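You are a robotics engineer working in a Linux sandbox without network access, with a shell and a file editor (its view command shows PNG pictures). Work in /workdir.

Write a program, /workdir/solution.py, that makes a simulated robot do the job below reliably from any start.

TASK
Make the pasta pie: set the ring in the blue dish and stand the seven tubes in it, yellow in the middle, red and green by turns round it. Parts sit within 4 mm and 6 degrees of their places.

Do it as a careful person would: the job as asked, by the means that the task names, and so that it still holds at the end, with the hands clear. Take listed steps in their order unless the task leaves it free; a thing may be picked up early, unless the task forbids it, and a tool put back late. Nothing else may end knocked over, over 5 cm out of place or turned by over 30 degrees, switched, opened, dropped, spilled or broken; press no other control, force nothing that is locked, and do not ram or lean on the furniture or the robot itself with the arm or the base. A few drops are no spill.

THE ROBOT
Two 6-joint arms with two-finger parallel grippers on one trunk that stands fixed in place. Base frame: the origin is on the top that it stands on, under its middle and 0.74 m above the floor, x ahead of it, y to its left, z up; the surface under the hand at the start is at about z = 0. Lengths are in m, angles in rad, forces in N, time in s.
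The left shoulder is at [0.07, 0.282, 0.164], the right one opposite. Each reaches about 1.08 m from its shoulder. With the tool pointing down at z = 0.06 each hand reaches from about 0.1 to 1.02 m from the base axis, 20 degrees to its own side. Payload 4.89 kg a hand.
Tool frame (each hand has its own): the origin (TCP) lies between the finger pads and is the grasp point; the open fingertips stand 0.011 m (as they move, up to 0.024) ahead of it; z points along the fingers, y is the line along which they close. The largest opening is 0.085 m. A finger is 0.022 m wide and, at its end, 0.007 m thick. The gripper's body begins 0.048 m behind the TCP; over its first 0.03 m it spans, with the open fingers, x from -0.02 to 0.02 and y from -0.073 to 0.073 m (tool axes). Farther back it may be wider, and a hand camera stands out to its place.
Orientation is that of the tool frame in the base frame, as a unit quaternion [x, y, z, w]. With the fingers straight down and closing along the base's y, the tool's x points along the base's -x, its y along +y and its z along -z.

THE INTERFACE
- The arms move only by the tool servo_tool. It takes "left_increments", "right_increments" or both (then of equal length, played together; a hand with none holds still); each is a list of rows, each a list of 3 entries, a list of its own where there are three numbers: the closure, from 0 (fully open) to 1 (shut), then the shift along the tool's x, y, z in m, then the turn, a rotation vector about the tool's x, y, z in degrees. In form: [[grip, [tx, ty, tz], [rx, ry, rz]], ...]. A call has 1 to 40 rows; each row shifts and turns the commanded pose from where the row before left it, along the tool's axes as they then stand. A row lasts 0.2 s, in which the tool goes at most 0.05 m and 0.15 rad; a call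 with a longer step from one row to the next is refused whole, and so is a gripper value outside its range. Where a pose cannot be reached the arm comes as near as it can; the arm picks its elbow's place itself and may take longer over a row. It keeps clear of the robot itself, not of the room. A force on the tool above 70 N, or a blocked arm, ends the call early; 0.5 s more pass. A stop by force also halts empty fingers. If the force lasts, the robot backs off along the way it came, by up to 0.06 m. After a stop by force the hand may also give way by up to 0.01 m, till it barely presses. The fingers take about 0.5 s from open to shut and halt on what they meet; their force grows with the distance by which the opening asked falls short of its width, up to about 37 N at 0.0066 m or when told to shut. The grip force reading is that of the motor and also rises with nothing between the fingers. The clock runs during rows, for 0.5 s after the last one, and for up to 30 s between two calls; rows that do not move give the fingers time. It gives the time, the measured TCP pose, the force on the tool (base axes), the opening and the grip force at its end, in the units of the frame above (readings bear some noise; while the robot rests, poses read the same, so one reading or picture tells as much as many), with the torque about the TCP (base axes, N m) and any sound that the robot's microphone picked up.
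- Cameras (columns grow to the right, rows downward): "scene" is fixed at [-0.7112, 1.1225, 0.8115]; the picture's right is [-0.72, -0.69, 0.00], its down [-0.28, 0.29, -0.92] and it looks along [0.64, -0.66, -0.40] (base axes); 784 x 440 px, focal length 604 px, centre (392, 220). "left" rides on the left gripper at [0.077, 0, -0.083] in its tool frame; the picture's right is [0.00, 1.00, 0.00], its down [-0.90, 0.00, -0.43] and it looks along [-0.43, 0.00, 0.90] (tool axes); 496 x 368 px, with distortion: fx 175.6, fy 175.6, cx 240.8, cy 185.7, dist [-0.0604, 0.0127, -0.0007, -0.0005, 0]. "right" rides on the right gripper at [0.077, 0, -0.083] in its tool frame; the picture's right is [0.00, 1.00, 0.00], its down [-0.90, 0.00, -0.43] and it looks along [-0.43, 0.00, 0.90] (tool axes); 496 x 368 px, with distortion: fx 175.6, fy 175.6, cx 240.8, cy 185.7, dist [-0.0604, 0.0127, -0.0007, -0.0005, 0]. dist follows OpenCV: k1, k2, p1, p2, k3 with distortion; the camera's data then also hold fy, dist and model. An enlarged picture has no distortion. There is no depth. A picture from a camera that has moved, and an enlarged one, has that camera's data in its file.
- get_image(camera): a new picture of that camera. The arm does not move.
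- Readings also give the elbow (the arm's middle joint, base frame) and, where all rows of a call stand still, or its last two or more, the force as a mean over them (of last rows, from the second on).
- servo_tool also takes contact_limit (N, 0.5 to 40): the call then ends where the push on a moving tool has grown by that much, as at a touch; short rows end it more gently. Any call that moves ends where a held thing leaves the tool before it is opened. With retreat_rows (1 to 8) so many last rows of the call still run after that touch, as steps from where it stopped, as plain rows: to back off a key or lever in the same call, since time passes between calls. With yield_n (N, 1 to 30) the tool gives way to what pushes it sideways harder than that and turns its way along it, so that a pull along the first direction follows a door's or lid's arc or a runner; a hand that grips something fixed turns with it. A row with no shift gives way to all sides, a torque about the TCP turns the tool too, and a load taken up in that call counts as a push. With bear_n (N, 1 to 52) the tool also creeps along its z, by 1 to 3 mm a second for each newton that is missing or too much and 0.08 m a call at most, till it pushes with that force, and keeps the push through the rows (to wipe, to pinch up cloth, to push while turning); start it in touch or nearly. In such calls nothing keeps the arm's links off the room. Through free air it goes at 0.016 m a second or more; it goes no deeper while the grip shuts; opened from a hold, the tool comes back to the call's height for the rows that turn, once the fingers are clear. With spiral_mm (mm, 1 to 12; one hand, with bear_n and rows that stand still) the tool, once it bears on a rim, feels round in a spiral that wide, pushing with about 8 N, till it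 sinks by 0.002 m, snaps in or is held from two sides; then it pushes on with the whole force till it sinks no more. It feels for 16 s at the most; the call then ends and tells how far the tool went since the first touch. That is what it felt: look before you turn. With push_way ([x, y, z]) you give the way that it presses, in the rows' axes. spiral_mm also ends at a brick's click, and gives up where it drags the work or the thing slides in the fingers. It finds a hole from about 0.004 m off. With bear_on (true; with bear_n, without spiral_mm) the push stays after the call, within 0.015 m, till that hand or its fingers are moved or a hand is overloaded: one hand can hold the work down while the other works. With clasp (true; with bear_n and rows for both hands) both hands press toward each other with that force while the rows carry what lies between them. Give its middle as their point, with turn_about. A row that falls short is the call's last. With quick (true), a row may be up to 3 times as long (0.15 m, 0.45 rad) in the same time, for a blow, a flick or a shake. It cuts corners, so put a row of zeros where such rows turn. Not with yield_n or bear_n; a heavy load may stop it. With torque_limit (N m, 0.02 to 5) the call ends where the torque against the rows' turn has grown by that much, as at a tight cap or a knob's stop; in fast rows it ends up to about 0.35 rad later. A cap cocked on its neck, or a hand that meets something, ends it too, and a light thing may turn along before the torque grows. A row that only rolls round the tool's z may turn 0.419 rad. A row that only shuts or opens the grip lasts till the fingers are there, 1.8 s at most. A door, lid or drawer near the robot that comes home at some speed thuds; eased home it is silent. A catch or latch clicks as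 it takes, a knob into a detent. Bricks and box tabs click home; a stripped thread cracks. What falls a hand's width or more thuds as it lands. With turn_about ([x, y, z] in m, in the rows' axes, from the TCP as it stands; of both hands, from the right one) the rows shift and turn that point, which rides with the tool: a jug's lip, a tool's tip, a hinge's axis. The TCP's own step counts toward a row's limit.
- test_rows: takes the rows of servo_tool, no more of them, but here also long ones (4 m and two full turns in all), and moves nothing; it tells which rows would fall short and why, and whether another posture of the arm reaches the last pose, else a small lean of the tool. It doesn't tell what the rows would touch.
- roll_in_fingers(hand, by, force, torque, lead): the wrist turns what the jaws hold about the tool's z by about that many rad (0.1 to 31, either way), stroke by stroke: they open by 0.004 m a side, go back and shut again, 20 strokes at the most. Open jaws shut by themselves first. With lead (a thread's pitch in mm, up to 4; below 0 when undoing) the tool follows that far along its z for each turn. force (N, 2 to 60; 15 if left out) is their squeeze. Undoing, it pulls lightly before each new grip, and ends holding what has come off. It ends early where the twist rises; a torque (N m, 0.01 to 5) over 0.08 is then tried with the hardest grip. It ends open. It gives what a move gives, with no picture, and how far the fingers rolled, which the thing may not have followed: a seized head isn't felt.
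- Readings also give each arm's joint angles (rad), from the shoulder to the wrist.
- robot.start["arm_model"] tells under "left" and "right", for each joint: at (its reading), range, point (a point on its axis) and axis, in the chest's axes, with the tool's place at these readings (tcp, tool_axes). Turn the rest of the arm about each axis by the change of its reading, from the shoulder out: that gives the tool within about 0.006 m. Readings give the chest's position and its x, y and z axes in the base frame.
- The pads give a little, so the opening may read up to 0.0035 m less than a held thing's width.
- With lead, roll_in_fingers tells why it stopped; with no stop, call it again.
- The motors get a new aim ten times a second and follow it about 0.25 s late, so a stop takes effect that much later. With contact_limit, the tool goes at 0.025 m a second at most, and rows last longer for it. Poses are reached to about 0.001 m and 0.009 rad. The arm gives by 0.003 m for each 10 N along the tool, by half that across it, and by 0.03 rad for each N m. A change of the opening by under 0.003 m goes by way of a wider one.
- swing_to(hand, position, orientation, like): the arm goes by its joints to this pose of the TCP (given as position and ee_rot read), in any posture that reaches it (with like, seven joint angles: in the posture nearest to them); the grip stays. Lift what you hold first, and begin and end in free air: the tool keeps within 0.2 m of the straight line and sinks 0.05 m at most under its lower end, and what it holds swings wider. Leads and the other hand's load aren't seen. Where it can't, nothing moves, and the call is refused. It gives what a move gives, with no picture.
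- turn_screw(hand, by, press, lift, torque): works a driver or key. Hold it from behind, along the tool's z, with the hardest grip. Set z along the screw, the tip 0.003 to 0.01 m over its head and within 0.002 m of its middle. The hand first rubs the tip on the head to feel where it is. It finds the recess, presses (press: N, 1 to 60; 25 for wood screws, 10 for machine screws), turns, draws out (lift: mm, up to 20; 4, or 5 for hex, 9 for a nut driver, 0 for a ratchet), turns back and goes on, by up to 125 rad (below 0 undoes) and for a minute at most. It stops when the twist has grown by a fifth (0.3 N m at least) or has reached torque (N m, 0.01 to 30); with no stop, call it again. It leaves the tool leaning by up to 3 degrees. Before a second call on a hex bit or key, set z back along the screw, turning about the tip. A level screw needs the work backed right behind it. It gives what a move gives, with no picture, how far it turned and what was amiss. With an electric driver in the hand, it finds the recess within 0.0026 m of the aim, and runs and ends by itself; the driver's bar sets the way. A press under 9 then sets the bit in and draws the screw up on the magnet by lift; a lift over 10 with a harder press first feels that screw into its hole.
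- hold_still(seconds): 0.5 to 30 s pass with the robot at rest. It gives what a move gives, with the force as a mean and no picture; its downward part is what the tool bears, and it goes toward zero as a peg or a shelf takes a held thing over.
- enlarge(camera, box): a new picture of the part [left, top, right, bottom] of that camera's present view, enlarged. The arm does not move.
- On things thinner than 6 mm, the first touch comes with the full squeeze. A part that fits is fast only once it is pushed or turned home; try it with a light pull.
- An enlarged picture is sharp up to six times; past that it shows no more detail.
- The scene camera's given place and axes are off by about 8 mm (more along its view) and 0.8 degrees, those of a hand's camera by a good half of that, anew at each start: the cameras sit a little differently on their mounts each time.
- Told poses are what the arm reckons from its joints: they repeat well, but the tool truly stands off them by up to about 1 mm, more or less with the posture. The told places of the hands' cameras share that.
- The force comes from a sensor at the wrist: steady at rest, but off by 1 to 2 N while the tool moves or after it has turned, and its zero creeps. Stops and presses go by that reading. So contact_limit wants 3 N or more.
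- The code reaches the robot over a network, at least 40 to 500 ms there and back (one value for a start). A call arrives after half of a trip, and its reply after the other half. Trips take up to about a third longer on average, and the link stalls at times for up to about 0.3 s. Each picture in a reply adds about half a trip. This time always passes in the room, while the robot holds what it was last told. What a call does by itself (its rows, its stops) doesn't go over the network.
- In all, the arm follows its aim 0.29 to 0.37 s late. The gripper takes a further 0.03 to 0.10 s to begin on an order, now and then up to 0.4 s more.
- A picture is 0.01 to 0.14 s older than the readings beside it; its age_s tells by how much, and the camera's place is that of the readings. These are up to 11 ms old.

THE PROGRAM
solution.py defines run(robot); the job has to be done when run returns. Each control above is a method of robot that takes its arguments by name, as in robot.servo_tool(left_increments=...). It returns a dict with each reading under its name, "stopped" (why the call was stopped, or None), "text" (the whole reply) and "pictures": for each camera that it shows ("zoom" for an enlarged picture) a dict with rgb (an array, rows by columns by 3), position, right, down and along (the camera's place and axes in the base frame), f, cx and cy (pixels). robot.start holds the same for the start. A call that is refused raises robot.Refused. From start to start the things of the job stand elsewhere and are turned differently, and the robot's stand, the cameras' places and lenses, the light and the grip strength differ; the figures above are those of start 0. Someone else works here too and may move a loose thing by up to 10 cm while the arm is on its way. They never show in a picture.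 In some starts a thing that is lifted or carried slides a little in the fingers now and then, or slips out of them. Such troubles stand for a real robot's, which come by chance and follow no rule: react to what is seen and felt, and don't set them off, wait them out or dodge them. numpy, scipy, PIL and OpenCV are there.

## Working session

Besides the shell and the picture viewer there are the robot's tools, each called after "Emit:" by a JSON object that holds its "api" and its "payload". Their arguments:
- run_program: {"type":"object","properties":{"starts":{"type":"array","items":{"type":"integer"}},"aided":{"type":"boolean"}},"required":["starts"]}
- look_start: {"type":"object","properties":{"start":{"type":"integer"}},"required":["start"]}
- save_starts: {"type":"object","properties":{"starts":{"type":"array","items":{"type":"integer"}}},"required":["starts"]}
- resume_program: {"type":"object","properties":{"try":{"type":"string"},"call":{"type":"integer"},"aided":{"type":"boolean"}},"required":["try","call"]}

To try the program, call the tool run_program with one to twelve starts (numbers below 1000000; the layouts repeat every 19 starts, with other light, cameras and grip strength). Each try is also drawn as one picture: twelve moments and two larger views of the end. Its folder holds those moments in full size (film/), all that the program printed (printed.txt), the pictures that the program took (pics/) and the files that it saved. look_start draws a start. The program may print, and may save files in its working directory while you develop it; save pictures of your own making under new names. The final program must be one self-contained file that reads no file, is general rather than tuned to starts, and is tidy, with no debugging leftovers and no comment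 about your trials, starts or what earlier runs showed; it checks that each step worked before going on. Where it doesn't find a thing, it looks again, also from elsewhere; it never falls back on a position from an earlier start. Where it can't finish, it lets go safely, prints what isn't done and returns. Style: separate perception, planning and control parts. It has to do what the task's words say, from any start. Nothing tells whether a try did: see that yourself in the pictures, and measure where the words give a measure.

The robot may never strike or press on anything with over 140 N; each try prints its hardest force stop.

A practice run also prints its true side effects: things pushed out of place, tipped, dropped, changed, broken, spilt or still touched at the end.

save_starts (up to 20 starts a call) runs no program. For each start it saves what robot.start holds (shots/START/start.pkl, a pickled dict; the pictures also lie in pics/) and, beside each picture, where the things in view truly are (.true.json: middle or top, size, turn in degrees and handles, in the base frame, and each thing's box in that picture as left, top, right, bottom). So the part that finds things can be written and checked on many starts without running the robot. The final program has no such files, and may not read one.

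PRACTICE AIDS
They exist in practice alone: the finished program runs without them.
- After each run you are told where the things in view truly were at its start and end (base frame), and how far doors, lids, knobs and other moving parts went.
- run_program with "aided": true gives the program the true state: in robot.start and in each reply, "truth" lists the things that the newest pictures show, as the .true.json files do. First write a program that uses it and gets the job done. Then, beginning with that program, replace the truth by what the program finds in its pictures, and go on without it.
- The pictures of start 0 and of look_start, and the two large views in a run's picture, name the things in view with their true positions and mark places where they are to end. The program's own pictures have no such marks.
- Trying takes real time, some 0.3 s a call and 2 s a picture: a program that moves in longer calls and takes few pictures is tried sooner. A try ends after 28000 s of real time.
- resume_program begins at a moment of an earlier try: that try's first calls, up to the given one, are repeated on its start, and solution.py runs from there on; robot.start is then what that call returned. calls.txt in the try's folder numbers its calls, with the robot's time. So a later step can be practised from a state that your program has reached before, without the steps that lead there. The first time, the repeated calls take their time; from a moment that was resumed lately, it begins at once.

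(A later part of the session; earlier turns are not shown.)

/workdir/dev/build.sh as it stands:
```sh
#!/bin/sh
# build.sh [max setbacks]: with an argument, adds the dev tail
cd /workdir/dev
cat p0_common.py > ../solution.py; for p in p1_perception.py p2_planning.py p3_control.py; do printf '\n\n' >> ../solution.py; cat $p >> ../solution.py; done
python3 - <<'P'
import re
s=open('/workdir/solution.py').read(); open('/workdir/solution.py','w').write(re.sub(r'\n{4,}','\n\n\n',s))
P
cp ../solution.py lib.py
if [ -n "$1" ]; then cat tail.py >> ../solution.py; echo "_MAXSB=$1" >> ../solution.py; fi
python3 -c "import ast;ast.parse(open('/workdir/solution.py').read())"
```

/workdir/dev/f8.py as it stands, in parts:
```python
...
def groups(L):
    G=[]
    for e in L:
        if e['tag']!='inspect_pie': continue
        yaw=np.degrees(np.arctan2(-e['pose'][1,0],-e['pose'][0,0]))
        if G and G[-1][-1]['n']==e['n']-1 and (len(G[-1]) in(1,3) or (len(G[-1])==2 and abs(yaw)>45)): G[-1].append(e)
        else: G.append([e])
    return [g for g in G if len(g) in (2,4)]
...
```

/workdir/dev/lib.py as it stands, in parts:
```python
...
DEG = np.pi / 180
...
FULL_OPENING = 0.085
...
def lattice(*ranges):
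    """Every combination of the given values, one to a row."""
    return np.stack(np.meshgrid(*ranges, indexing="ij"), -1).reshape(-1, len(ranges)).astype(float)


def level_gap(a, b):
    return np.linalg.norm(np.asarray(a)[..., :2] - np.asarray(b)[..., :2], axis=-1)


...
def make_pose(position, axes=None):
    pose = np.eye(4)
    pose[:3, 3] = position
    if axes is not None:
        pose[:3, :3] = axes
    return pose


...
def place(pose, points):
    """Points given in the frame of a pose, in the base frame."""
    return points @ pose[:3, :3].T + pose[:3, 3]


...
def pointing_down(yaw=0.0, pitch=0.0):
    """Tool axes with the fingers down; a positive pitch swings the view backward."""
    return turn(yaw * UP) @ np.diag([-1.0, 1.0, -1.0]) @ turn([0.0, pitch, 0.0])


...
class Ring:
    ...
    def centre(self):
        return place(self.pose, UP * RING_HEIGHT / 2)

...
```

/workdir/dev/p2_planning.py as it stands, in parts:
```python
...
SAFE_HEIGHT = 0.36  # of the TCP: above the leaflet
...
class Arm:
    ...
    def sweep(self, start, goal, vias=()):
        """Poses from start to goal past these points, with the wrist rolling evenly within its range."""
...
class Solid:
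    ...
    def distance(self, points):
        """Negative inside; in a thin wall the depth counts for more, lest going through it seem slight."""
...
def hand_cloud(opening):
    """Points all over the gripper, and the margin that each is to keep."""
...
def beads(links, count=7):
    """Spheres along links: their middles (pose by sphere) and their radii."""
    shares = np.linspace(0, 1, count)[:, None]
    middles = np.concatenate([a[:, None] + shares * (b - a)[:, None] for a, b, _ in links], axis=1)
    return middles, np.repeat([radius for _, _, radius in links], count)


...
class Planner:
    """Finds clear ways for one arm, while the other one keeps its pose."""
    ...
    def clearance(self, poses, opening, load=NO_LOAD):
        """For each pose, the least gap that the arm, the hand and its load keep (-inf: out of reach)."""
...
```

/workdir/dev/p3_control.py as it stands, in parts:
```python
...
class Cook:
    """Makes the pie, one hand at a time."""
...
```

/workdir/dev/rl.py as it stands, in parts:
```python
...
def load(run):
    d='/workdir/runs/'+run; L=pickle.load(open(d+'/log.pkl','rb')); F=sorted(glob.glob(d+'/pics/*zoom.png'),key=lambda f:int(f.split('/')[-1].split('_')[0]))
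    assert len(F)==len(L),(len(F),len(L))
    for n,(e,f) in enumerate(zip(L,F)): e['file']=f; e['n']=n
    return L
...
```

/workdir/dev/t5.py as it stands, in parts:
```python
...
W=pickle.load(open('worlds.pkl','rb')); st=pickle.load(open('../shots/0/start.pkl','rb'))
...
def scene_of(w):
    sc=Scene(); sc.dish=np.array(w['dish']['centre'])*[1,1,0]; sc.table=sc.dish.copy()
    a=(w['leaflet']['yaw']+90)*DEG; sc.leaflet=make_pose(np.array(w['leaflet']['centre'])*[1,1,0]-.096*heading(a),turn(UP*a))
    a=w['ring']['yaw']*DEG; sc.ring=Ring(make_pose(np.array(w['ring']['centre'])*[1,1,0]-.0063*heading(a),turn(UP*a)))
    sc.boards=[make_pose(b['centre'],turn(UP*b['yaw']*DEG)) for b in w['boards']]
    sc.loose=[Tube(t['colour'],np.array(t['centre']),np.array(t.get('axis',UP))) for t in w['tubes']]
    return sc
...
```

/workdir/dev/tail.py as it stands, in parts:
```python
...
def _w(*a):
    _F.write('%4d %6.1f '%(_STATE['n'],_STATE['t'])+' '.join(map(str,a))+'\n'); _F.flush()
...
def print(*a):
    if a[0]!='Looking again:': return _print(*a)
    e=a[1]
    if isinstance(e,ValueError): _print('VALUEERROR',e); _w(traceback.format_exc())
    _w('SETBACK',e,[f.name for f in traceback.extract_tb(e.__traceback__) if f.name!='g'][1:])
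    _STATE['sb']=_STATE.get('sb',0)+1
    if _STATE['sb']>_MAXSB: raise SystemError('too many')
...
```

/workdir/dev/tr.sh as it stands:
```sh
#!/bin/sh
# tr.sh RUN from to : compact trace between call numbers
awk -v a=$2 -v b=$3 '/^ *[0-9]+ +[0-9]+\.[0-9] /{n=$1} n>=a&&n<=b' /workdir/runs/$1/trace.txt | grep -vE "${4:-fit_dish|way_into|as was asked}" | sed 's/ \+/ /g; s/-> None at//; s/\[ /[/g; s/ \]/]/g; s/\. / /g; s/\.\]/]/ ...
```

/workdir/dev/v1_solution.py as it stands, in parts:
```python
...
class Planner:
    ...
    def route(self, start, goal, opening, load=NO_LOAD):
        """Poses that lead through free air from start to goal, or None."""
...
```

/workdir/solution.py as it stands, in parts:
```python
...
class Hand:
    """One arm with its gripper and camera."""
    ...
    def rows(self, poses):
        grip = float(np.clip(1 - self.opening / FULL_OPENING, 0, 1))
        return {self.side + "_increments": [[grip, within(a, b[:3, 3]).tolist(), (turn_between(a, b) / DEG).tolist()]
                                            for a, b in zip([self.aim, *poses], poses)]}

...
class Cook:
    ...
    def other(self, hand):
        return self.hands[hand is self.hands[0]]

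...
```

```bash
cd /workdir/runs; W=330 ../dev/tr.sh 020_start90 300 440 | cut -d' ' -f2- | awk '{k=substr($0,index($0,$3),60); if(k==last){c++; next} if(c)print "   x"c; c=0; last=k; print}' | head -70; sed -n '355,400p;465,520p' 022_start109/calls.txt | awk '{print $4}' | uniq -c | tr '\n' ' ' | sed 's/ \+/ /g'
```

```text
300 476.5 set_down -> None 
300 476.5 choose [g[333.9 63.7 23.6] t0.2] -> [g[333.9 63.7 23.6] t0.2, left] (1.6s)
302 481.7 approach  -> V([334 63.6 60.2] z[-0 0 -1] x[-1 0.3 0] o50 c0.2 rp0) 
303 481.7 look_closely g[333.9 63.7 23.6] t0.2 -> g[333.1 63.3 24] 
305 484.0 approach  -> V([333.1 63.3 60.6] z[0 0 -1] x[-1 0.3 0] o50 c0.2 rp0) 
306 485.3 set_opening left 0.0500 [333 63.4 135] w50.4 F[-0.6, -1.1, 0.1] 
307 488.2 feel_to left [333.1 63.3 85.6] 0.0050 6 -> 0.0004 at[332.9 63.9 86] w50.4 F[-0.1, 0.1, 0.4] 
308 491.0 feel_to left [333.1 63.3 60.6] 0.0030 5 -> -0.0001 at[333.1 63.6 60.5] w50.4 F[0.3, -0.3, -0.5] 
309 493.0 set_opening left 0.0220 [333 63.5 60.7] w29.6 F[0.7, 0.1, -0.3] 
loose [r[15.3 237.1 24]]
in [g[227.1 24.9 32], y[254.9 9.1 32], r[254.4 39.8 32], r[281.4 -5.2 32], g[280.5 25.6 32]] [254.1 -20.8 32] -> [[254.1 -23.4 32], [253.3 -20.7 32], [254.1 -21.3 32]] 
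312 500.0 approach  -> V([254.1 -21.3 68.6] z[0 0 -1] x[0.5 0.9 0] o34 c2.1 rp0) 
314 500.0 look_at_held -> None g[-0.5 0 37.7] 
316 504.1 feel_to left [254.3 -23 110.7] 0.0015 -> -0.0002 at[254.1 -22.8 110.5] w29.2 F[0.0, -0.4, -0.3] 
317 505.9 feel_to left [253.5 -20.3 106.7] 0.0015 -> -0.0002 at[253.2 -20.3 106.5] w29.2 F[-0.3, -0.3, -0.2] 
318 508.0 feel_to left [253.5 -20.3 97.7] 0.0015 -> 0.0001 at[253.4 -20.2 97.8] w29.2 F[0.3, 0.5, -0.7] 
319 511.9 feel_to left [254.3 -20.9 69.7] 0.0020 5 -> 0.0002 at[254.2 -20.8 69.9] w29.2 F[-0.5, 0.6, 3.6] 
320 513.1 set_opening left 0.0345 [254.4 -20.6 68.8] w34.4 F[0.0, -0.2, 0.3] 
327 522.0 read_pie [v73, v74] dish[254.6 10.7 0] ring[254.5 9.4 8] b-111.5 t[0 0] boards2
in [g[227.2 24.9 32], g[254.1 -21 32], y[255 9.2 32], r[254.5 39.8 32], r[281.5 -5.1 32], g[280.6 25.6 32]]  -> None 
327 522.0 choose [r[15.3 237.1 24]] -> [r[15.3 237.1 24], right] (1.8s)
335 535.7 read_pie [v75, v76] dish[254.9 11.6 0] ring[254.9 10.3 8] b-111.5 t[0 0] boards2
in [g[227.5 25.6 32], g[254.5 -20.3 32], y[255.4 9.9 32], r[254.8 40.6 32], r[281.9 -4.4 32], g[281 26.4 32]]  -> None 
335 535.7 choose [r[15.3 237.1 24]] -> [r[15.3 237.1 24], right] (2.2s)
336 535.7 ! test_rows {'right hand would fall short': 'row 10, 11, 12, 13, 14 (row 10: the arm would meet the other arm; short by 0.034 m and 0.105 rad; another posture of the arm reaches the last pose)'}
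   x5
342 535.7 ! test_rows {'right hand would fall short': 'row 9, 10, 11, 12, 13, 14 (row 9: the arm would meet the other arm; short by 0.029 m and 0.052 rad; another posture of the arm reaches the last pose)'}
343 535.7 ! test_rows {'right hand would fall short': 'row 10, 11, 12, 13, 14 (row 10: the arm would meet the other arm; short by 0.027 m and 0.087 rad; another posture of the arm reaches the last pose)'}
343 535.7 SETBACK the hand has no room there ['next_step', 'add_tube', 'stand_in_pie', 'take', 'approach']
343 535.7 set_opening right 0.0850 [254.6 -18.9 145.9] w85.3 F[3.4, -0.3, 3.8] 
359 559.1 read_table [v77, v78, v79, v80, v81, v82, v83, v84] dish[254.9 11.6 0] ring[254.9 10.3 8] b-111.5 t[0 0] boards2
loose [r[15 237.2 24]]
in [g[227.5 25.6 32], g[254.5 -20.3 32], y[255.4 9.9 32], r[254.8 40.6 32], r[281.9 -4.4 32], g[281 26.4 32]] 0.0200 -> True 
359 559.1 choose [r[15 237.2 24]] -> [r[15 237.2 24], right] (1.8s)
362 565.6 ! test_rows {'right hand would fall short': 'row 27, 28 (row 27: the arm would meet the other arm; short by 0.013 m and 0.017 rad; another posture of the arm reaches the last pose)'}
364 573.4 approach  -> V([15 237.2 60.6] z[0 0 -1] x[-0.5 -0.9 0] o50 c1.1 rp0) 
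365 573.4 look_closely r[15 237.2 24] -> r[14.3 236.4 24] 
366 573.4 ! test_rows {'right hand would fall short': 'row 1, 2, 3, 4, 5, 6, 7 (row 1: the arm would meet the other arm; short by 0.0 m and 0.07 rad; another posture of the arm reaches the last pose)'}
368 575.6 approach  -> V([14.3 236.4 60.6] z[0 0 -1] x[-0.5 -0.9 0] o50 c1.1 rp0) 
369 576.9 set_opening right 0.0500 [14.1 236.4 135.9] w50.4 F[-0.2, 1.0, -1.1] 
370 579.8 feel_to right [14.3 236.4 85.6] 0.0050 6 -> 0.0001 at[14.2 236.5 85.7] w50.4 F[-0.2, 0.0, 0.1] 
371 582.6 feel_to right [14.3 236.4 60.6] 0.0030 5 -> -0.0005 at[14.3 236.5 60.1] w50.4 F[0.1, -0.3, 0.0] 
372 584.8 set_opening right 0.0220 [14.3 236.5 60.4] w29.6 F[-0.6, 0.2, -0.2] 
loose []
in [g[227.5 25.6 32], g[254.5 -20.3 32], y[255.4 9.9 32], r[254.8 40.6 32], r[281.9 -4.4 32], g[281 26.4 32]] [227.8 -4.2 32] -> [[224.8 -6.8 32], [228.9 -4.5 32], [227.8 -4.8 32]] 
374 586.5 ! test_rows {'right hand would fall short': 'row 1, 2, 3, 4, 5, 6, 7, 8, 9, 10, 11, 12, 13, 14 (row 1: the arm would meet the other arm; short by 0.032 m and 0.017 rad; another posture of the arm reaches the last pose)'}
   x5
379 586.5 SETBACK the hand has no room there ['next_step', 'add_tube', 'stand_in_pie', 'approach']
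381 602.0 approach  -> V([578.4 -285 60.6] z[0 0 -1] x[-1 0 0] o64 c1.2 rp0) (2.9s)
382 605.4 feel_to right [578.4 -285 75.6] 0.0050 6 -> 0.0001 at[579 -284.5 75.7] w29.2 F[-0.1, 0.6, -0.4] 
383 608.4 feel_to right [578.4 -285 54.6] 0.0015 -> 0.0085 at[578.9 -284.5 63.1] w29.2 F[0.2, -0.8, 1.1] 
384 609.7 set_opening right 0.0452 [578.9 -284.5 63.1] w45.1 F[0.2, -0.6, 0.2] 
385 611.5 set_down -> None (2.9s)
386 612.6 set_opening right 0.0451 [578.8 -284.3 134.6] w45.1 F[0.4, -0.3, -0.8] 
392 620.7 read_pie [v86, v87] dish[254.8 11.6 0] ring[254.8 10.3 8] b-111.5 t[0 0] boards2
loose [r[578.8 -284.4 26.5] t0.2]
in [g[227.4 25.7 32], g[254.4 -20.3 32], y[255.3 10 32], r[254.8 40.7 32], r[281.9 -4.4 32], g[281 26.5 32]]  -> None 
408 635.7 read_table [v88, v89, v90, v91, v92, v93, v94, v95] dish[254.8 11.6 0] ring[254.8 10.3 8] b-111.5 t[0 0] boards2
loose [r[577.6 -285.8 24]]
in [g[227.4 25.7 32], g[254.4 -20.3 32], y[255.3 10 32], r[254.8 40.7 32], r[281.9 -4.4 32], g[281 26.5 32]] 0.0200 -> True 
408 635.7 choose [r[577.6 -285.8 24]] -> [r[577.6 -285.8 24], right] (1.3s)
412 645.7 approach  -> V([577.6 -285.8 60.6] z[0 0 -1] x[-1 0 0] o50 c0.0 rp0) 
413 645.7 look_closely r[577.6 -285.8 24] -> r[578.7 -284.2 24] 
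415 647.9 approach  -> V([578.7 -284.2 60.6] z[0 0 -1] x[-1 0 0] o50 c0.0 rp0) 
416 649.3 set_opening right 0.0500 [579.1 -284.8 135] w50.4 F[0.2, -0.4, -0.1] 
417 652.2 feel_to right [578.7 -284.2 85.6] 0.0050 6 -> 0.0002 at[578.7 -284.1 85.8] w50.4 F[0.2, -0.2, 0.0] 
418 654.9 feel_to right [578.7 -284.2 60.6] 0.0030 5 -> 0.0004 at[578.8 -284.2 61] w50.4 F[-0.1, -0.3, -0.8] 
419 656.9 set_opening right 0.0220 [578.9 -284.1 61.2] w29.2 F[-0.3, 0.2, 0.1] 
loose []
in [g[227.4 25.7 32], g[254.4 -20.3 32], y[255.3 10 32], r[254.8 40.7 32], r[281.9 -4.4 32], g[281 26.5 32]] [227.7 -4.2 32] -> [[224.8 -6.8 32], [228.9 -4.4 32], [227.7 -4.8 32]] 
 1 test_rows 1 servo_tool 1 test_rows 1 servo_tool 1 enlarge 1 test_rows 1 servo_tool 1 enlarge 19 test_rows 1 servo_tool 1 test_rows 1 servo_tool 2 enlarge 1 test_rows 1 servo_tool 2 enlarge 1 test_rows 1 servo_tool 2 enlarge 1 test_rows 1 servo_tool 2 enlarge 1 test_rows 1 servo_tool 3 test_rows 1 servo_tool 1 enlarge 1 test_rows 6 servo_tool 32 test_rows 5 servo_tool 1 test_rows 1 servo_tool 1 enlarge 1 test_rows 1 servo_tool 1 enlarge 1 test_rows 
```

```bash
cd /workdir/dev; cat > t20.py <<'E'
from t5 import *
c=Cook(R)
for s in range(19):
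    sc=scene_of(W[s])
    for th in [sc.ring]+sc.loose:
        for h in c.hands:
            arm=h.arm; side=h.sign
            if side*th.centre[1]>0.3: continue
            outer = sc.table[1] + (0.57 if side > 0 else -0.33)
            places = [[sc.table[0] + 0.3, outer], [0.5, 0.3 * side], [0.5, 0.2 * side],[0.3,outer],[0.24,outer]]
            poses = np.array([make_pose([*xy, SAFE_HEIGHT], pointing_down()) for xy in places])
            links,awk=arm.links(poses)
            middles, radii = beads(links)
            room = np.min([np.hypot(level_gap(middles, point), np.maximum(middles[..., 2] - 0.42, 0)) - radii for point in (th.centre, sc.dish)],axis=(0,2))
            if room[:3].max()<.13: print(s,h.side,th.centre[:2],room*1000//1,awk[3:])
E
python3 t20.py
```

```text
3 right [ 0.2  -0.23] [ 51.  81. 112.  30.  38.] [0.52 0.92]
4 left [0.22 0.28] [ 17.  92. 120.   1.  15.] [0.48 0.86]
5 left [0.17 0.28] [-14.  48.  76. -24. -17.] [0.48 0.86]
6 right [ 0.18 -0.25] [16. 59. 91.  2. 12.] [0.52 0.92]
7 left [0.21 0.28] [ 10.  81. 109.  -4.  10.] [0.48 0.86]
9 left [0.18 0.17] [ 69.  95. 122.  58.  13.] [0.39 0.73]
11 left [0.13 0.12] [ 99. 101. 118.  66.  10.] [0.48 0.86]
11 right [ 0.15 -0.16] [ 65.  78. 102.  73.  56.] [0.52 0.92]
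12 left [0.15 0.18] [ 50.  67.  93.  30. -18.] [0.39 0.73]
12 right [ 0.08 -0.12] [89. 88. 97. 98. 83.] [0.48 0.86]
12 right [ 0.14 -0.27] [-10.  10.  41. -36. -40.] [0.48 0.86]
13 right [ 0.19 -0.25] [17. 63. 95. 47. 40.] [0.38 0.72]
14 left [0.01 0.24] [ 76.   0. -19.  40.  45.] [0.25 0.55]
14 left [0.22 0.23] [ 39.  96. 128.  44.  14.] [0.25 0.55]
16 left [0.19 0.18] [ 65.  94. 122.  57.  16.] [0.39 0.73]
16 right [ 0.15 -0.13] [ 98. 105. 126.  95. 101.] [0.48 0.86]
17 right [ 0.18 -0.23] [28. 59. 90. 13. 27.] [0.52 0.92]
```

```bash
cd /workdir/dev; ./build.sh 10; cat >> ../solution.py <<'E'

_cf=Hand.can_follow; _CF=[]
def _cf2(self,route,end):
    stride = len(route) // 38 + 1
    poses=route[::-stride][::-1] + [end]
    try: r=self.robot.test_rows(**self.rows(poses))
    except self.robot.Refused as e: _w('refused',e); return False
    _CF.append(dict(side=self.side,poses=poses,aim=self.aim,opening=self.opening,other=_COOK[0].other(self).pose,r={k:v for k,v in r.items() if 'short' in k},n=_STATE['n']))
    pickle.dump(_CF,open('cf.pkl','wb'))
    return "every row is in reach" in r
Hand.can_follow=_cf2
_COOK=[]; _ci=Cook.__init__
def _ci2(self,r): _COOK.append(self); _ci(self,r)
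Cook.__init__=_ci2
E
tail -n 17 ../solution.py > cf_tail.py
```

```text
(no output)
```

Emit:
{"api": "run_program", "payload": {"starts": [109], "aided": true}}

```text
start 109: the program ran to its end; ended at 1145 s after 628 calls; force stops 0; side effects: none; picture: runs/023_start109/film.png
truly, at the start (base frame, m): baking ring middle [0.255, 0.43, 0.017], turned -149.0 degrees; filled pasta tube middle [0.305, -0.202, 0.034], turned -86.0 degrees; filled pasta tube middle [0.014, 0.236, 0.024], turned 46.0 degrees; filled pasta tube middle [0.257, 0.164, 0.034], turned -135.0 degrees; filled pasta tube middle [0.253, -0.132, 0.034], turned -144.0 degrees; filled pasta tube middle [0.218, 0.231, 0.034], turned 35.0 degrees; filled pasta tube middle [0.326, -0.144, 0.034], turned -161.0 degrees; filled pasta tube middle [0.062, -0.07, 0.024], turned 66.0 degrees; leaflet middle [0.498, 0.034, 0.133], turned -102.0 degrees; iron pie dish middle [0.255, 0.011, 0.009], turned -90.0 degrees; floured board middle [0.268, -0.172, 0.005], turned -86.0 degrees; floured board middle [0.228, 0.18, 0.005], turned -90.0 degrees
truly, at the end (base frame, m): baking ring middle [0.254, 0.006, 0.025], turned -109.0 degrees; filled pasta tube middle [0.255, 0.012, 0.032], turned -83.0 degrees; filled pasta tube middle [0.228, -0.005, 0.032], turned 39.0 degrees; filled pasta tube middle [0.256, -0.021, 0.032], turned -12.0 degrees; filled pasta tube middle [0.254, 0.043, 0.032], turned -123.0 degrees; filled pasta tube middle [0.282, 0.027, 0.032], turned 26.0 degrees; filled pasta tube middle [0.282, -0.004, 0.032], turned -121.0 degrees; filled pasta tube middle [0.228, 0.026, 0.032], turned 146.0 degrees; leaflet middle [0.498, 0.034, 0.133], turned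 -102.0 degrees; floured board middle [0.268, -0.172, 0.005], turned -86.0 degrees; floured board middle [0.228, 0.18, 0.005], turned -90.0 degrees
The pasta pie is made.
setbacks 4
```

```bash
cd /workdir/runs; W=250 ../dev/tr.sh 023_start109 250 640 | grep -E "SETBACK|choose|approach|test_rows" | cut -d' ' -f2- | sed "s/'row [0-9, ]*(/(/; s/short by.*//; s/{'//; s/ hand would fall short'://" | awk '{k=$3 $4 $9 $10 $11 $12 $13; if($3=="!" && k==last){c++; next} if(c)print "   x"c; c=0; last=k; print}' | head -70
```

```text
251 481.8 approach  -> V([67.7 -74.9 54.9] z[-0.2 0.2 -0.9] x[-0.7 0.7 0.3] o50 c3.2 rp20) (1.3s)
254 485.5 approach  -> V([66.5 -75 54.9] z[-0.2 0.2 -0.9] x[-0.7 0.7 0.3] o50 c3.3 rp20) (1.2s)
261 501.9 approach  -> V([344.5 65 54.9] z[-0.3 0 -0.9] x[-0.9 0 0.3] o64 c1.0 rp0) 
265 513.0 choose [g[198.1 196.1 25] t90.0, g[338 64.5 24.8] t0.2] -> [g[338 64.5 24.8] t0.2, left] (3.5s)
267 520.9 approach  -> V([337.8 64.5 61.4] z[0 -0 -1] x[-1 0.3 -0] o50 c0.2 rp0) 
270 524.2 approach  -> V([337.1 64.8 60.6] z[0 0 -1] x[-1 0.3 0] o50 c0.2 rp0) 
277 541.3 approach  -> V([228.3 27 68.6] z[0 0 -1] x[-0.9 -0.3 0] o34 c0.9 rp0) 
292 566.1 choose [y[305.8 -202 34]] -> [y[305.8 -202 34], left] (1.4s)
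294 573.2 approach  -> V([305.8 -202 70.6] z[0 0 -1] x[-0.5 0.9 0] o50 c0.4 rp0) 
297 576.3 approach  -> V([305.3 -201.7 70.6] z[0 0 -1] x[-0.5 0.9 0] o50 c0.4 rp0) 
304 591.3 approach  -> V([254.9 11.6 80.7] z[0 0 -1] x[-0.6 0.8 0] o34 c3.3 rp0) 
319 615.0 choose [g[198.1 196.1 25] t90.0] -> [g[198.1 196.1 25] t90.0, left] (1.9s)
321 624.9 approach  -> V([217.7 185.8 37.7] z[-0.6 0.3 -0.7] x[-0.6 0.3 0.7] o50 c4.4 rp-45) 
324 628.6 approach  -> V([220.2 181.6 37.7] z[-0.6 0.4 -0.7] x[-0.6 0.4 0.7] o50 c4.4 rp-45) 
332 653.8 approach  -> V([547.4 322.7 46.2] z[-0 -0.7 -0.7] x[0 0.7 -0.7] o64 c0.9 rp0) 
336 666.0 choose [g[547.8 310 26.1] t0.2] -> [g[547.8 310 26.1] t0.2, left] (2.5s)
338 676.2 approach  -> V([547.8 310.1 62.7] z[-0 -0 -1] x[-0.5 0.9 -0] o50 c1.8 rp0) (1.1s)
341 679.4 approach  -> V([547.4 309.5 60.6] z[0 0 -1] x[-0.5 0.9 0] o50 c2.1 rp0) 
348 695.5 SETBACK stopped in row 14 (left hand): the held thing left the tool; the commanded pose is now the measured one ['next_step', 'add_tube', 'stand_in_pie', 'approach', 'move']
377 741.9 choose [g[585.1 321.8 15] t90.0] -> [g[585.1 321.8 15] t90.0, left] 
381 753.4 approach  -> V([585.1 321.8 28.4] z[-0 -0 -1] x[-0.6 0.8 -0] o68 c7.6 rp0) 
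384 756.6 approach  -> V([584 320.5 28.4] z[0 0 -1] x[-0.5 0.9 0] o68 c7.7 rp0) 
391 775.8 approach  -> V([582.4 345 28.4] z[0 0 -1] x[-1 0 0] o64 c0.6 rp0) 
395 788.0 choose [g[582.3 344.7 16] t89.9] -> [g[582.3 344.7 16] t89.9, left] 
397 796.2 approach  -> V([582.4 363.4 30] z[-0 -0.6 -0.8] x[-0 -0.8 0.6] o50 c4.2 rp-55) 
400 799.5 approach  -> V([581.2 365.1 29] z[0 -0.6 -0.8] x[0 -0.8 0.6] o50 c4.2 rp-55) 
408 824.4 approach  -> V([547.4 359 42.7] z[-0 -0.8 -0.6] x[0 0.6 -0.8] o64 c0.8 rp0) 
412 835.7 choose [g[547.5 345.3 25.7] t0.2] -> [g[547.5 345.3 25.7] t0.2, left] (1.7s)
415 849.3 approach  -> V([547.5 345.4 62.3] z[-0 -0 -1] x[-1 -0.3 0] o50 c0.0 rp0) 
418 853.9 approach  -> V([547.2 345.2 60.6] z[0 0 -1] x[-1 0.3 0] o50 c0.0 rp0) 
425 871.6 approach  -> V([255.4 -19.4 68.6] z[0 0 -1] x[0.5 0.9 0] o34 c3.2 rp0) 
440 899.7 choose [r[15.3 236.1 24]] -> [r[15.3 236.1 24], right] (1.7s)
448 916.5 choose [r[15.3 236.1 24]] -> [r[15.3 236.1 24], right] (1.8s)
449 916.5 ! test_rows right (row 17: the arm would meet the other arm; 
   x21
470 916.5 SETBACK the hand has no room there ['next_step', 'add_tube', 'stand_in_pie', 'take', 'approach']
486 953.1 choose [r[14.1 236.2 24]] -> [r[14.1 236.2 24], right] (1.9s)
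489 961.6 ! test_rows right (row 26: the arm would meet the other arm; 
   x11
502 974.8 approach  -> V([14.1 236.2 60.6] z[0 0 -1] x[-0.5 -0.9 0] o50 c1.5 rp0) (1.5s)
504 974.8 ! test_rows right (row 1: the arm would meet the other arm; 
   x8
514 982.5 approach  -> V([13.9 236.3 60.6] z[0 0 -1] x[-0.5 -0.9 0] o50 c1.4 rp0) (1.3s)
520 994.8 ! test_rows right (row 1: the arm would meet the other arm; 
   x46
566 994.8 SETBACK the hand has no room there ['next_step', 'add_tube', 'stand_in_pie', 'approach']
567 994.8 ! test_rows right (row 1: the arm would meet the other arm; 
569 1034.2 approach  -> V([582.4 -285 60.6] z[0 0 -1] x[-1 0 0] o64 c1.2 rp0) (5.2s)
595 1076.3 choose [r[578.4 -286.3 24]] -> [r[578.4 -286.3 24], right] (1.3s)
599 1088.5 approach  -> V([578.4 -286.3 60.6] z[0 0 -1] x[-1 0 0] o50 c0.0 rp0) 
602 1091.8 approach  -> V([579.1 -286.4 60.6] z[0 0 -1] x[-1 0 0] o50 c0.0 rp0) 
609 1111.6 approach  -> V([228 -4.2 80.7] z[0 0 -1] x[-0.6 -0.8 0] o34 c3.4 rp0) 
```

```bash
cd /workdir/dev; cat > t21.py <<'E'
from t5 import *
import re
c=Cook(R); C=pickle.load(open('../runs/023_start109/cf.pkl','rb'))
ok=[];bad=[]
for e in C:
    if e['side']!='right' or e['n']<440: continue
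    k=len(e['poses'])
    if e['r']:
        s=list(e['r'].values())[0]; k=int(re.search(r'row (\d+)',s).group(1))-1
        if 'other arm' in s: bad.append((e['poses'][k],e['other'],re.search(r'short by ([\d.]+) m and ([\d.]+)',s).groups(),e['n']))
    ok+=[(p,e['other'],0,e['n']) for p in e['poses'][:k]]
def feats(p,o):
    a=c.hands[1].arm.links(p[None])[0]; b=c.hands[0].arm.links(o[None])[0]
    F=c.hands[0].arm.foot
    b=[(F[None]*[1,1,0],F[None],0)]+b[:2]
    pt=lambda v:place(p,np.array(v))[None]
    a=a[3:]+[(pt([0,0,-.1]),pt([0,0,0]),0),(pt([.077,0,-.1]),pt([.077,0,-.083]),0)]
    return np.array([[np.linalg.norm(beads([x],30)[0][0][:,None]-beads([y],60)[0][0][None],axis=-1).min() for x in a] for y in b])*1000
np.set_printoptions(precision=0)
print('cols: forearm, w1, w2, w3, hand, cam; rows: foot, housing, upper')
FO=np.array([feats(p,o) for p,o,_,_ in ok]); print(FO.min(0))
seen=set()
for p,o,s,n in bad:
    key=tuple((p[:3,3]*100).round())+tuple((p[:3,0]*2).round())
    if key in seen: continue
    seen.add(key)
    f=feats(p,o); print(n,p[:3,3]*1000,'z',p[:2,2]*10,'x',p[:2,0]*10,s,*[r for r in (f-FO.min(0))])
print(o[:3,3],c.hands[0].arm.foot)
E
python3 t21.py | cut -c1-220 | head -50
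```

```text
cols: forearm, w1, w2, w3, hand, cam; rows: foot, housing, upper
[[339. 320. 235. 190. 188. 235.]
 [225. 224. 195. 138. 121. 207.]
 [190. 189. 131. 129. 126. 192.]]
449 [ 62. 206. 172.] z [-0.  0.] x [-8. -6.] ('0.024', '0.035') [98. 80. 95. 57. 26. 49.] [108.  99.  82.  33.  -2.   9.] [44. 30. -2. -2. -2.  9.]
450 [ 94. 186. 168.] z [-0.  0.] x [-7. -7.] ('0.016', '0.035') [123.  92. 106.  75.  49.  68.] [126. 105.  78.  30.  -2.   5.] [74. 43.  1.  2.  2. 10.]
451 [ 62. 206. 172.] z [-0.  0.] x [-6. -8.] ('0.024', '0.052') [98. 80. 95. 57. 26. 58.] [108.  99.  82.  33.  -2.   9.] [44. 30. -2. -2. -2. 11.]
458 [106. 174. 209.] z [-0.  0.] x [-9. -4.] ('0.029', '0.035') [160. 126. 146. 107.  66.  68.] [166. 142. 118.  66.  13.  17.] [90. 52. 10. 10. 11. -0.]
459 [144. 150. 189.] z [-0.  0.] x [-9. -5.] ('0.007', '0.017') [182. 133. 154. 126.  96.  89.] [179. 136. 109.  64.  27.  14.] [127.  67.  30.  31.  32.  11.]
460 [ 59. 203. 172.] z [-0.  0.] x [-8. -6.] ('0.018', '0.035') [99. 83. 96. 60. 29. 52.] [109. 102.  83.  36.   2.  12.] [46. 33.  2.  2.  2. 13.]
461 [ 92. 182. 167.] z [-0.  0.] x [-7. -7.] ('0.011', '0.035') [125.  95. 108.  78.  52.  72.] [128. 107.  79.  33.   2.   9.] [77. 47.  5.  5.  5. 14.]
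462 [ 60. 202. 172.] z [-0.  0.] x [-6. -8.] ('0.013', '0.017') [100.  83.  97.  60.  30.  62.] [110. 102.  83.  36.   2.  13.] [47. 34.  3.  2.  2. 15.]
463 [105. 173. 209.] z [-0.  0.] x [-9. -4.] ('0.028', '0.035') [160. 127. 146. 108.  67.  69.] [167. 143. 119.  67.  14.  18.] [90. 53. 11. 11. 12.  1.]
468 [ 93. 180. 167.] z [-0.  0.] x [-5. -9.] ('0.011', '0.035') [127.  96. 110.  80.  54.  83.] [129. 109.  80.  34.   4.  13.] [79. 49.  7.  7.  8. 19.]
470 [ 23. 236. 135.] z [0. 0.] x [-10.   0.] ('0.031', '0.017') [ 40.  38.  49.  17.  -0. -12.] [54. 53. 55. 19. 10. -4.] [ 3.  1.  5.  5.  5. 10.]
489 [ 14. 236. 135.] z [0. 0.] x [-9. -5.] ('0.01', '0.017') [37. 39. 50. 18.  2. 20.] [52. 52. 58. 24. 17. 14.] [ 2.  2. 14. 12. 12. 25.]
494 [ 14. 236. 135.] z [0. 0.] x [-10.   0.] ('0.015', '0.017') [37. 39. 50. 18.  2. -8.] [52. 52. 58. 24. 17.  3.] [ 2.  2. 14. 12. 12. 18.]
496 [ 14. 236. 135.] z [0. 0.] x [-7. -7.] ('0.022', '0.017') [37. 39. 50. 18.  2. 29.] [52. 52. 58. 24. 17. 13.] [ 2.  2. 14. 12. 12. 23.]
497 [ 59. 197. 170.] z [-0. -0.] x [-7. -7.] ('0.013', '0.017') [106.  86.  99.  64.  35.  60.] [114. 104.  82.  36.   7.  15.] [54. 39.  5.  6.  7. 18.]
504 [ 14. 236. 135.] z [-0.  0.] x [-6. -8.] ('0.0', '0.07') [37. 39. 50. 18.  2. 33.] [52. 52. 58. 24. 16.  9.] [ 2.  2. 14. 12. 12. 20.]
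505 [ 14. 236. 135.] z [-0.  0.] x [-6. -8.] ('0.0', '0.07') [37. 39. 50. 18.  2. 33.] [52. 52. 58. 24. 16.  9.] [ 2.  2. 14. 12. 12. 20.]
520 [ 42. 220. 146.] z [-0.  0.] x [-5. -9.] ('0.033', '0.017') [65. 55. 66. 34. 13. 45.] [75. 71. 60. 19.  3.  1.] [25. 19.  2.  1.  0. 12.]
546 [ 40. 221. 145.] z [-0.  0.] x [-4. -9.] ('0.03', '0.052') [63. 54. 65. 32. 13. 46.] [74. 70. 60. 19.  4. -0.] [23. 18.  3.  1.  1. 11.]
554 [ 35. 224. 143.] z [-0.  0.] x [-4. -9.] ('0.024', '0.052') [58. 51. 62. 29. 10. 43.] [69. 67. 59. 20.  6.  0.] [19. 15.  4.  3.  2. 11.]
560 [ 35. 224. 151.] z [-0.  0.] x [-4. -9.] ('0.027', '0.07') [62. 56. 68. 33. 10. 45.] [75. 72. 66. 25.  6.  3.] [19. 15.  5.  3.  2. 12.]
562 [ 33. 225. 149.] z [-0.  0.] x [-4. -9.] ('0.025', '0.07') [60. 54. 66. 31.  9. 44.] [73. 71. 65. 24.  7.  3.] [17. 14.  5.  4.  3. 12.]
[1. 1. 0.] [0. 0. 0.]
```

```bash
cd /workdir/dev; cat > t22.py <<'E'
from t5 import *
import re
c=Cook(R); C=pickle.load(open('../runs/023_start109/cf.pkl','rb'))
c.scene=sc=scene_of(W[14]); th=[t for t in sc.loose if t.centre[0]<.02][0]; sc.loose=[th]; sc.ring=None
h=c.hands[1]
o=[e for e in C if e['n']==449][0]['other']
P=Planner(sc,h.arm,c.hands[0].arm,o,th)
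def oc(poses,op=FULL_OPENING):
    cloud,_=hand_cloud(op)
    return np.array([[s.distance(place(p,cloud)).min() for s in P.other_arm[1:3]] for p in poses])*1000
ok=[];bad=[]
for e in C:
    if e['side']!='right' or e['n']<440 or not np.allclose(e['other'],o,atol=.01): continue
    k=len(e['poses'])
    if e['r']:
        s=list(e['r'].values())[0]; k=int(re.search(r'row (\d+)',s).group(1))-1
        if 'other arm' in s: bad.append(e['poses'][k])
    ok+=e['poses'][:k]
for op in (.085,.03):
    print('ok',np.sort(oc(ok,op).min(1))[:12]); print('bad',np.unique(oc(bad,op).min(1).round()))
print('ok',np.sort(P.clearance(ok,.085))[:12]*1000); print('bad',np.unique((P.clearance(bad,.085)*1000).round()))
a=make_pose([.255,-.019,.145],pointing_down()); 
for yaw in (30,45,60,75,90,120):
  b=make_pose([.014,.236,.135],pointing_down(yaw*DEG)); print('yaw',yaw,oc([b]),P.clearance([b],.085)*1000)
  for v in ([],[[.084,.11,.145]],[[.06,.14,.145]],[[.084,.11,.2]],[[.11,.11,.145]],[[.13,.11,.145]]):
    ps=h.arm.sweep(a,b,v); print('   ',v,oc(ps).min(0),'%.1f'%(P.clearance(ps,.085).min()*1000))
E
python3 t22.py
```

```text
ok [18.22 18.22 18.22 19.19 19.29 19.97 19.97 19.97 20.   20.   20.   21.74]
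bad [15. 16. 17. 18. 19. 20. 21. 22. 23. 24. 25. 26. 30. 31. 34.]
ok [18.22 18.22 18.22 19.19 19.29 19.97 19.97 19.97 22.19 22.67 23.4  23.42]
bad [15. 16. 17. 18. 19. 20. 21. 22. 23. 24. 25. 26. 27. 30. 31. 34.]
ok [-1.29  1.73  3.22  3.22  3.22  3.47  3.52  4.19  4.29  4.97  4.97  4.97]
bad [ 0.  1.  2.  3.  4.  5.  6.  7.  8.  9. 10. 11. 15. 16. 19.]
yaw 30 [[34.93 33.97]] [18.97]
    [] [22.77 27.39] -4.6
    [[0.084, 0.11, 0.145]] [34.93 33.97] -32.2
    [[0.06, 0.14, 0.145]] [34.93 33.97] -32.1
    [[0.084, 0.11, 0.2]] [34.93 33.97] -32.5
    [[0.11, 0.11, 0.145]] [32.12 30.83] -16.5
    [[0.13, 0.11, 0.145]] [25.55 27.83] -6.1
yaw 45 [[33.15 30.9 ]] [15.9]
    [] [23.79 30.58] -4.6
    [[0.084, 0.11, 0.145]] [33.15 30.9 ] -32.2
    [[0.06, 0.14, 0.145]] [33.15 30.9 ] -32.1
    [[0.084, 0.11, 0.2]] [33.15 30.9 ] -32.5
    [[0.11, 0.11, 0.145]] [32.53 30.9 ] -16.5
    [[0.13, 0.11, 0.145]] [26.51 30.9 ] -6.1
yaw 60 [[27.5  31.41]] [12.75]
    [] [23.99 28.32] -4.6
    [[0.084, 0.11, 0.145]] [27.5  31.41] -32.2
    [[0.06, 0.14, 0.145]] [27.5  31.41] -32.1
    [[0.084, 0.11, 0.2]] [27.5  31.41] -32.5
    [[0.11, 0.11, 0.145]] [27.5  31.41] -16.5
    [[0.13, 0.11, 0.145]] [25.79 28.75] -6.1
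yaw 75 [[15.13 31.49]] [0.38]
    [] [15.13 27.42] -4.6
    [[0.084, 0.11, 0.145]] [15.13 31.49] -32.2
    [[0.06, 0.14, 0.145]] [15.13 31.49] -32.1
    [[0.084, 0.11, 0.2]] [15.13 31.49] -32.5
    [[0.11, 0.11, 0.145]] [15.13 30.87] -16.5
    [[0.13, 0.11, 0.145]] [15.13 27.87] -6.1
yaw 90 [[ 5.54 17.33]] [-7.7]
    [] [ 4.34 17.33] -9.7
    [[0.084, 0.11, 0.145]] [ 5.54 17.33] -32.2
    [[0.06, 0.14, 0.145]] [ 5.54 17.33] -32.1
    [[0.084, 0.11, 0.2]] [ 5.54 17.33] -32.5
    [[0.11, 0.11, 0.145]] [ 5.54 17.33] -16.5
    [[0.13, 0.11, 0.145]] [ 4.74 17.33] -9.1
yaw 120 [[ 0.45 11.14]] [-12.39]
    [] [-8.18  8.26] -20.7
    [[0.084, 0.11, 0.145]] [ 0.45 11.14] -32.4
    [[0.06, 0.14, 0.145]] [ 0.45 11.14] -33.9
    [[0.084, 0.11, 0.2]] [ 0.45 11.14] -32.0
    [[0.11, 0.11, 0.145]] [-3.26 10.69] -17.1
    [[0.13, 0.11, 0.145]] [-7.53  8.57] -19.9
```

```bash
cd /workdir/dev; sed -i '/^a=make_pose/,$d; /^for op in/,/^print(.ok.,np.sort(P.clear/d' t22.py; cat >> t22.py <<'E'
for e in C:
    if e['side']=='right' and 490<e['n']<575 and not e['r']:
        print(e['n'],len(e['poses']))
        for p in [e['aim']]+e['poses']:
            if p[0,3]<.2: print('   ',p[:3,3]*1000,p[:2,0],oc([p]),P.clearance([p],.085)*1000)
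a=make_pose([.255,-.019,.145],pointing_down()); b=make_pose([.014,.236,.135],pointing_down(60*DEG))
res=[]
for v in lattice([.14,.18,.22,.26,.3],[0,.03,.06,.09,.12],[.145,.2,.25,.3,.36]):
    ps=h.arm.sweep(a,b,[v]); res.append((P.clearance(ps,.085)[:-1].min()*1000,*oc(ps[:-1]).min(0),*v))
print(np.array(sorted(res)[::-1][:14]))
E
python3 t22.py | awk '{k=$1$2$3; if(k==l)next; l=k; print}'
```

```text
501 27
    [178.84  28.78 359.95] [-0.7 -0.7] [[214.61 164.35]] [67.64]
    [157.08  56.17 359.95] [-0.66 -0.74] [[195.77 139.5 ]] [62.31]
    [135.32  83.57 359.95] [-0.62 -0.78] [[181.72 118.19]] [39.91]
    [113.56 110.97 359.95] [-0.58 -0.81] [[173.18  92.81]] [20.88]
    [ 91.8  138.37 359.95] [-0.54 -0.84] [[169.97  67.17]] [8.13]
    [ 70.05 165.77 359.95] [-0.51 -0.86] [[155.14  48.79]] [5.26]
    [ 48.29 193.17 359.95] [-0.48 -0.88] [[146.65  36.78]] [6.17]
    [ 26.53 220.56 359.95] [-0.45 -0.89] [[146.02  28.3 ]] [12.04]
    [ 14.11 236.19 344.92] [-0.44 -0.9 ] [[134.3   31.18]] [15.89]
513 2
    [ 14.33 236.32 134.98] [-0.5  -0.87] [[27.02 30.97]] [12.27]
    [ 13.9  236.33 135.  ] [-0.5  -0.87] [[27.4  31.36]] [12.65]
568 36
    [ 14.64 236.46 134.88] [-0.5  -0.87] [[26.65 30.65]] [11.9]
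    [ 28.69 223.55 360.  ] [-0.45 -0.89] [[147.6   31.51]] [16.51]
    [ 54.38 199.95 360.  ] [-0.49 -0.87] [[146.09  32.39]] [13.58]
    [ 80.08 176.35 360.  ] [-0.52 -0.85] [[151.61  39.83]] [3.47]
    [105.77 152.76 360.  ] [-0.56 -0.83] [[155.21  52.46]] [3.52]
    [131.46 129.16 360.  ] [-0.6 -0.8] [[154.88  75.23]] [13.23]
    [157.16 105.56 360.  ] [-0.64 -0.77] [[160.97  93.48]] [29.67]
    [182.85  81.96 360.  ] [-0.68 -0.73] [[174.   112.76]] [49.97]
574 27
[[ 7.92 32.51 22.92  0.26  0.06  0.36]
 [ 7.81 32.3  22.81  0.3   0.03  0.36]
 [ 7.6  32.18 22.6   0.26  0.06  0.3 ]
 [ 7.57 32.16 22.57  0.22  0.09  0.3 ]
 [ 7.55 29.79 22.55  0.3   0.03  0.3 ]
 [ 7.5  28.26 22.5   0.26  0.06  0.25]
 [ 7.47 27.71 22.47  0.3   0.03  0.25]
 [ 7.46 28.68 22.46  0.22  0.09  0.25]
 [ 7.43 34.13 24.63  0.3   0.    0.36]
 [ 7.33 33.17 22.33  0.22  0.09  0.36]
 [ 7.27 32.74 22.27  0.18  0.12  0.36]
 [ 7.23 29.48 22.23  0.18  0.12  0.25]
 [ 7.12 32.8  24.54  0.3   0.    0.3 ]
 [ 6.9  33.28 21.9   0.18  0.12  0.3 ]]
```

```bash
cd /workdir/dev; sed -i '/^for e in C:/,$d' t22.py; cat >> t22.py <<'E'
for ay in (-.019,.011):
 a=make_pose([.255,ay,.145],pointing_down())
 for yaw in (30,45,60):
  b=make_pose([.014,.236,.135],pointing_down(yaw*DEG)); A,B=a[:3,3],b[:3,3]; print('yaw',yaw)
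  for v in ([[*A[:2],.36],[*B[:2],.36]],[[*A[:2],.36],[.3,(A[1]+B[1])/4,.36],[*B[:2],.36]],[[*A[:2],.26],[*B[:2],.26]]):
    ps=h.arm.sweep(a,b,v); cl=P.clearance(ps,.085); k=cl.argmin(); p=ps[k]
    L=h.arm.links(p[None])[0]
    d=[(round(1000*(s.distance(beads([l])[0][0]).min()-l[2]-.012)),i,j) for i,l in enumerate(L) for j,s in enumerate(P.tall+P.other_arm) if i>1]
    print('   ',len(v),oc(ps).min(0),'%.1f'%(cl.min()*1000),p[:3,3],sorted(d)[:2])
E
python3 t22.py; grep -ho "would meet [a-z ]*" ../runs/0*/trace.txt | sort | uniq -c
```

```text
yaw 30
    2 [34.93 33.97] -5.5 [0.1  0.15 0.36] [(-6, 5, 1), (6, 4, 1)]
    3 [34.93 19.28] -3.5 [0.09 0.19 0.36] [(-3, 5, 12), (-1, 6, 12)]
    2 [34.93 31.56] -5.6 [0.1  0.15 0.26] [(-6, 5, 1), (6, 4, 1)]
yaw 45
    2 [33.15 30.9 ] -5.5 [0.1  0.15 0.36] [(-6, 5, 1), (6, 4, 1)]
    3 [33.15 22.2 ] -3.5 [0.09 0.19 0.36] [(-3, 5, 12), (-1, 6, 12)]
    2 [33.15 30.9 ] -5.6 [0.1  0.15 0.26] [(-6, 5, 1), (6, 4, 1)]
yaw 60
    2 [27.5  31.41] -5.5 [0.1  0.15 0.36] [(-6, 5, 1), (6, 4, 1)]
    3 [27.5  22.79] -3.5 [0.09 0.19 0.36] [(-3, 5, 12), (-1, 6, 12)]
    2 [27.5  31.41] -5.6 [0.1  0.15 0.26] [(-6, 5, 1), (6, 4, 1)]
yaw 30
    2 [34.93 31.96] 2.0 [0.08 0.17 0.36] [(2, 5, 1), (12, 5, 12)]
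    3 [34.93 16.38] -5.0 [0.11 0.18 0.36] [(-5, 5, 12), (-3, 6, 12)]
    2 [34.93 28.15] 0.7 [0.09 0.16 0.26] [(1, 5, 1), (14, 4, 1)]
yaw 45
    2 [33.15 30.9 ] 2.0 [0.08 0.17 0.36] [(2, 5, 1), (12, 5, 12)]
    3 [33.15 21.48] -5.0 [0.11 0.18 0.36] [(-5, 5, 12), (-3, 6, 12)]
    2 [33.15 29.7 ] 0.7 [0.09 0.16 0.26] [(1, 5, 1), (14, 4, 1)]
yaw 60
    2 [27.5  31.41] 2.0 [0.08 0.17 0.36] [(2, 5, 1), (12, 5, 12)]
    3 [27.5  20.15] -5.0 [0.11 0.18 0.36] [(-5, 5, 12), (-3, 6, 12)]
    2 [27.5  31.41] 0.7 [0.09 0.16 0.26] [(1, 5, 1), (14, 4, 1)]
    720 would meet the other arm
    140 would meet the robot
```

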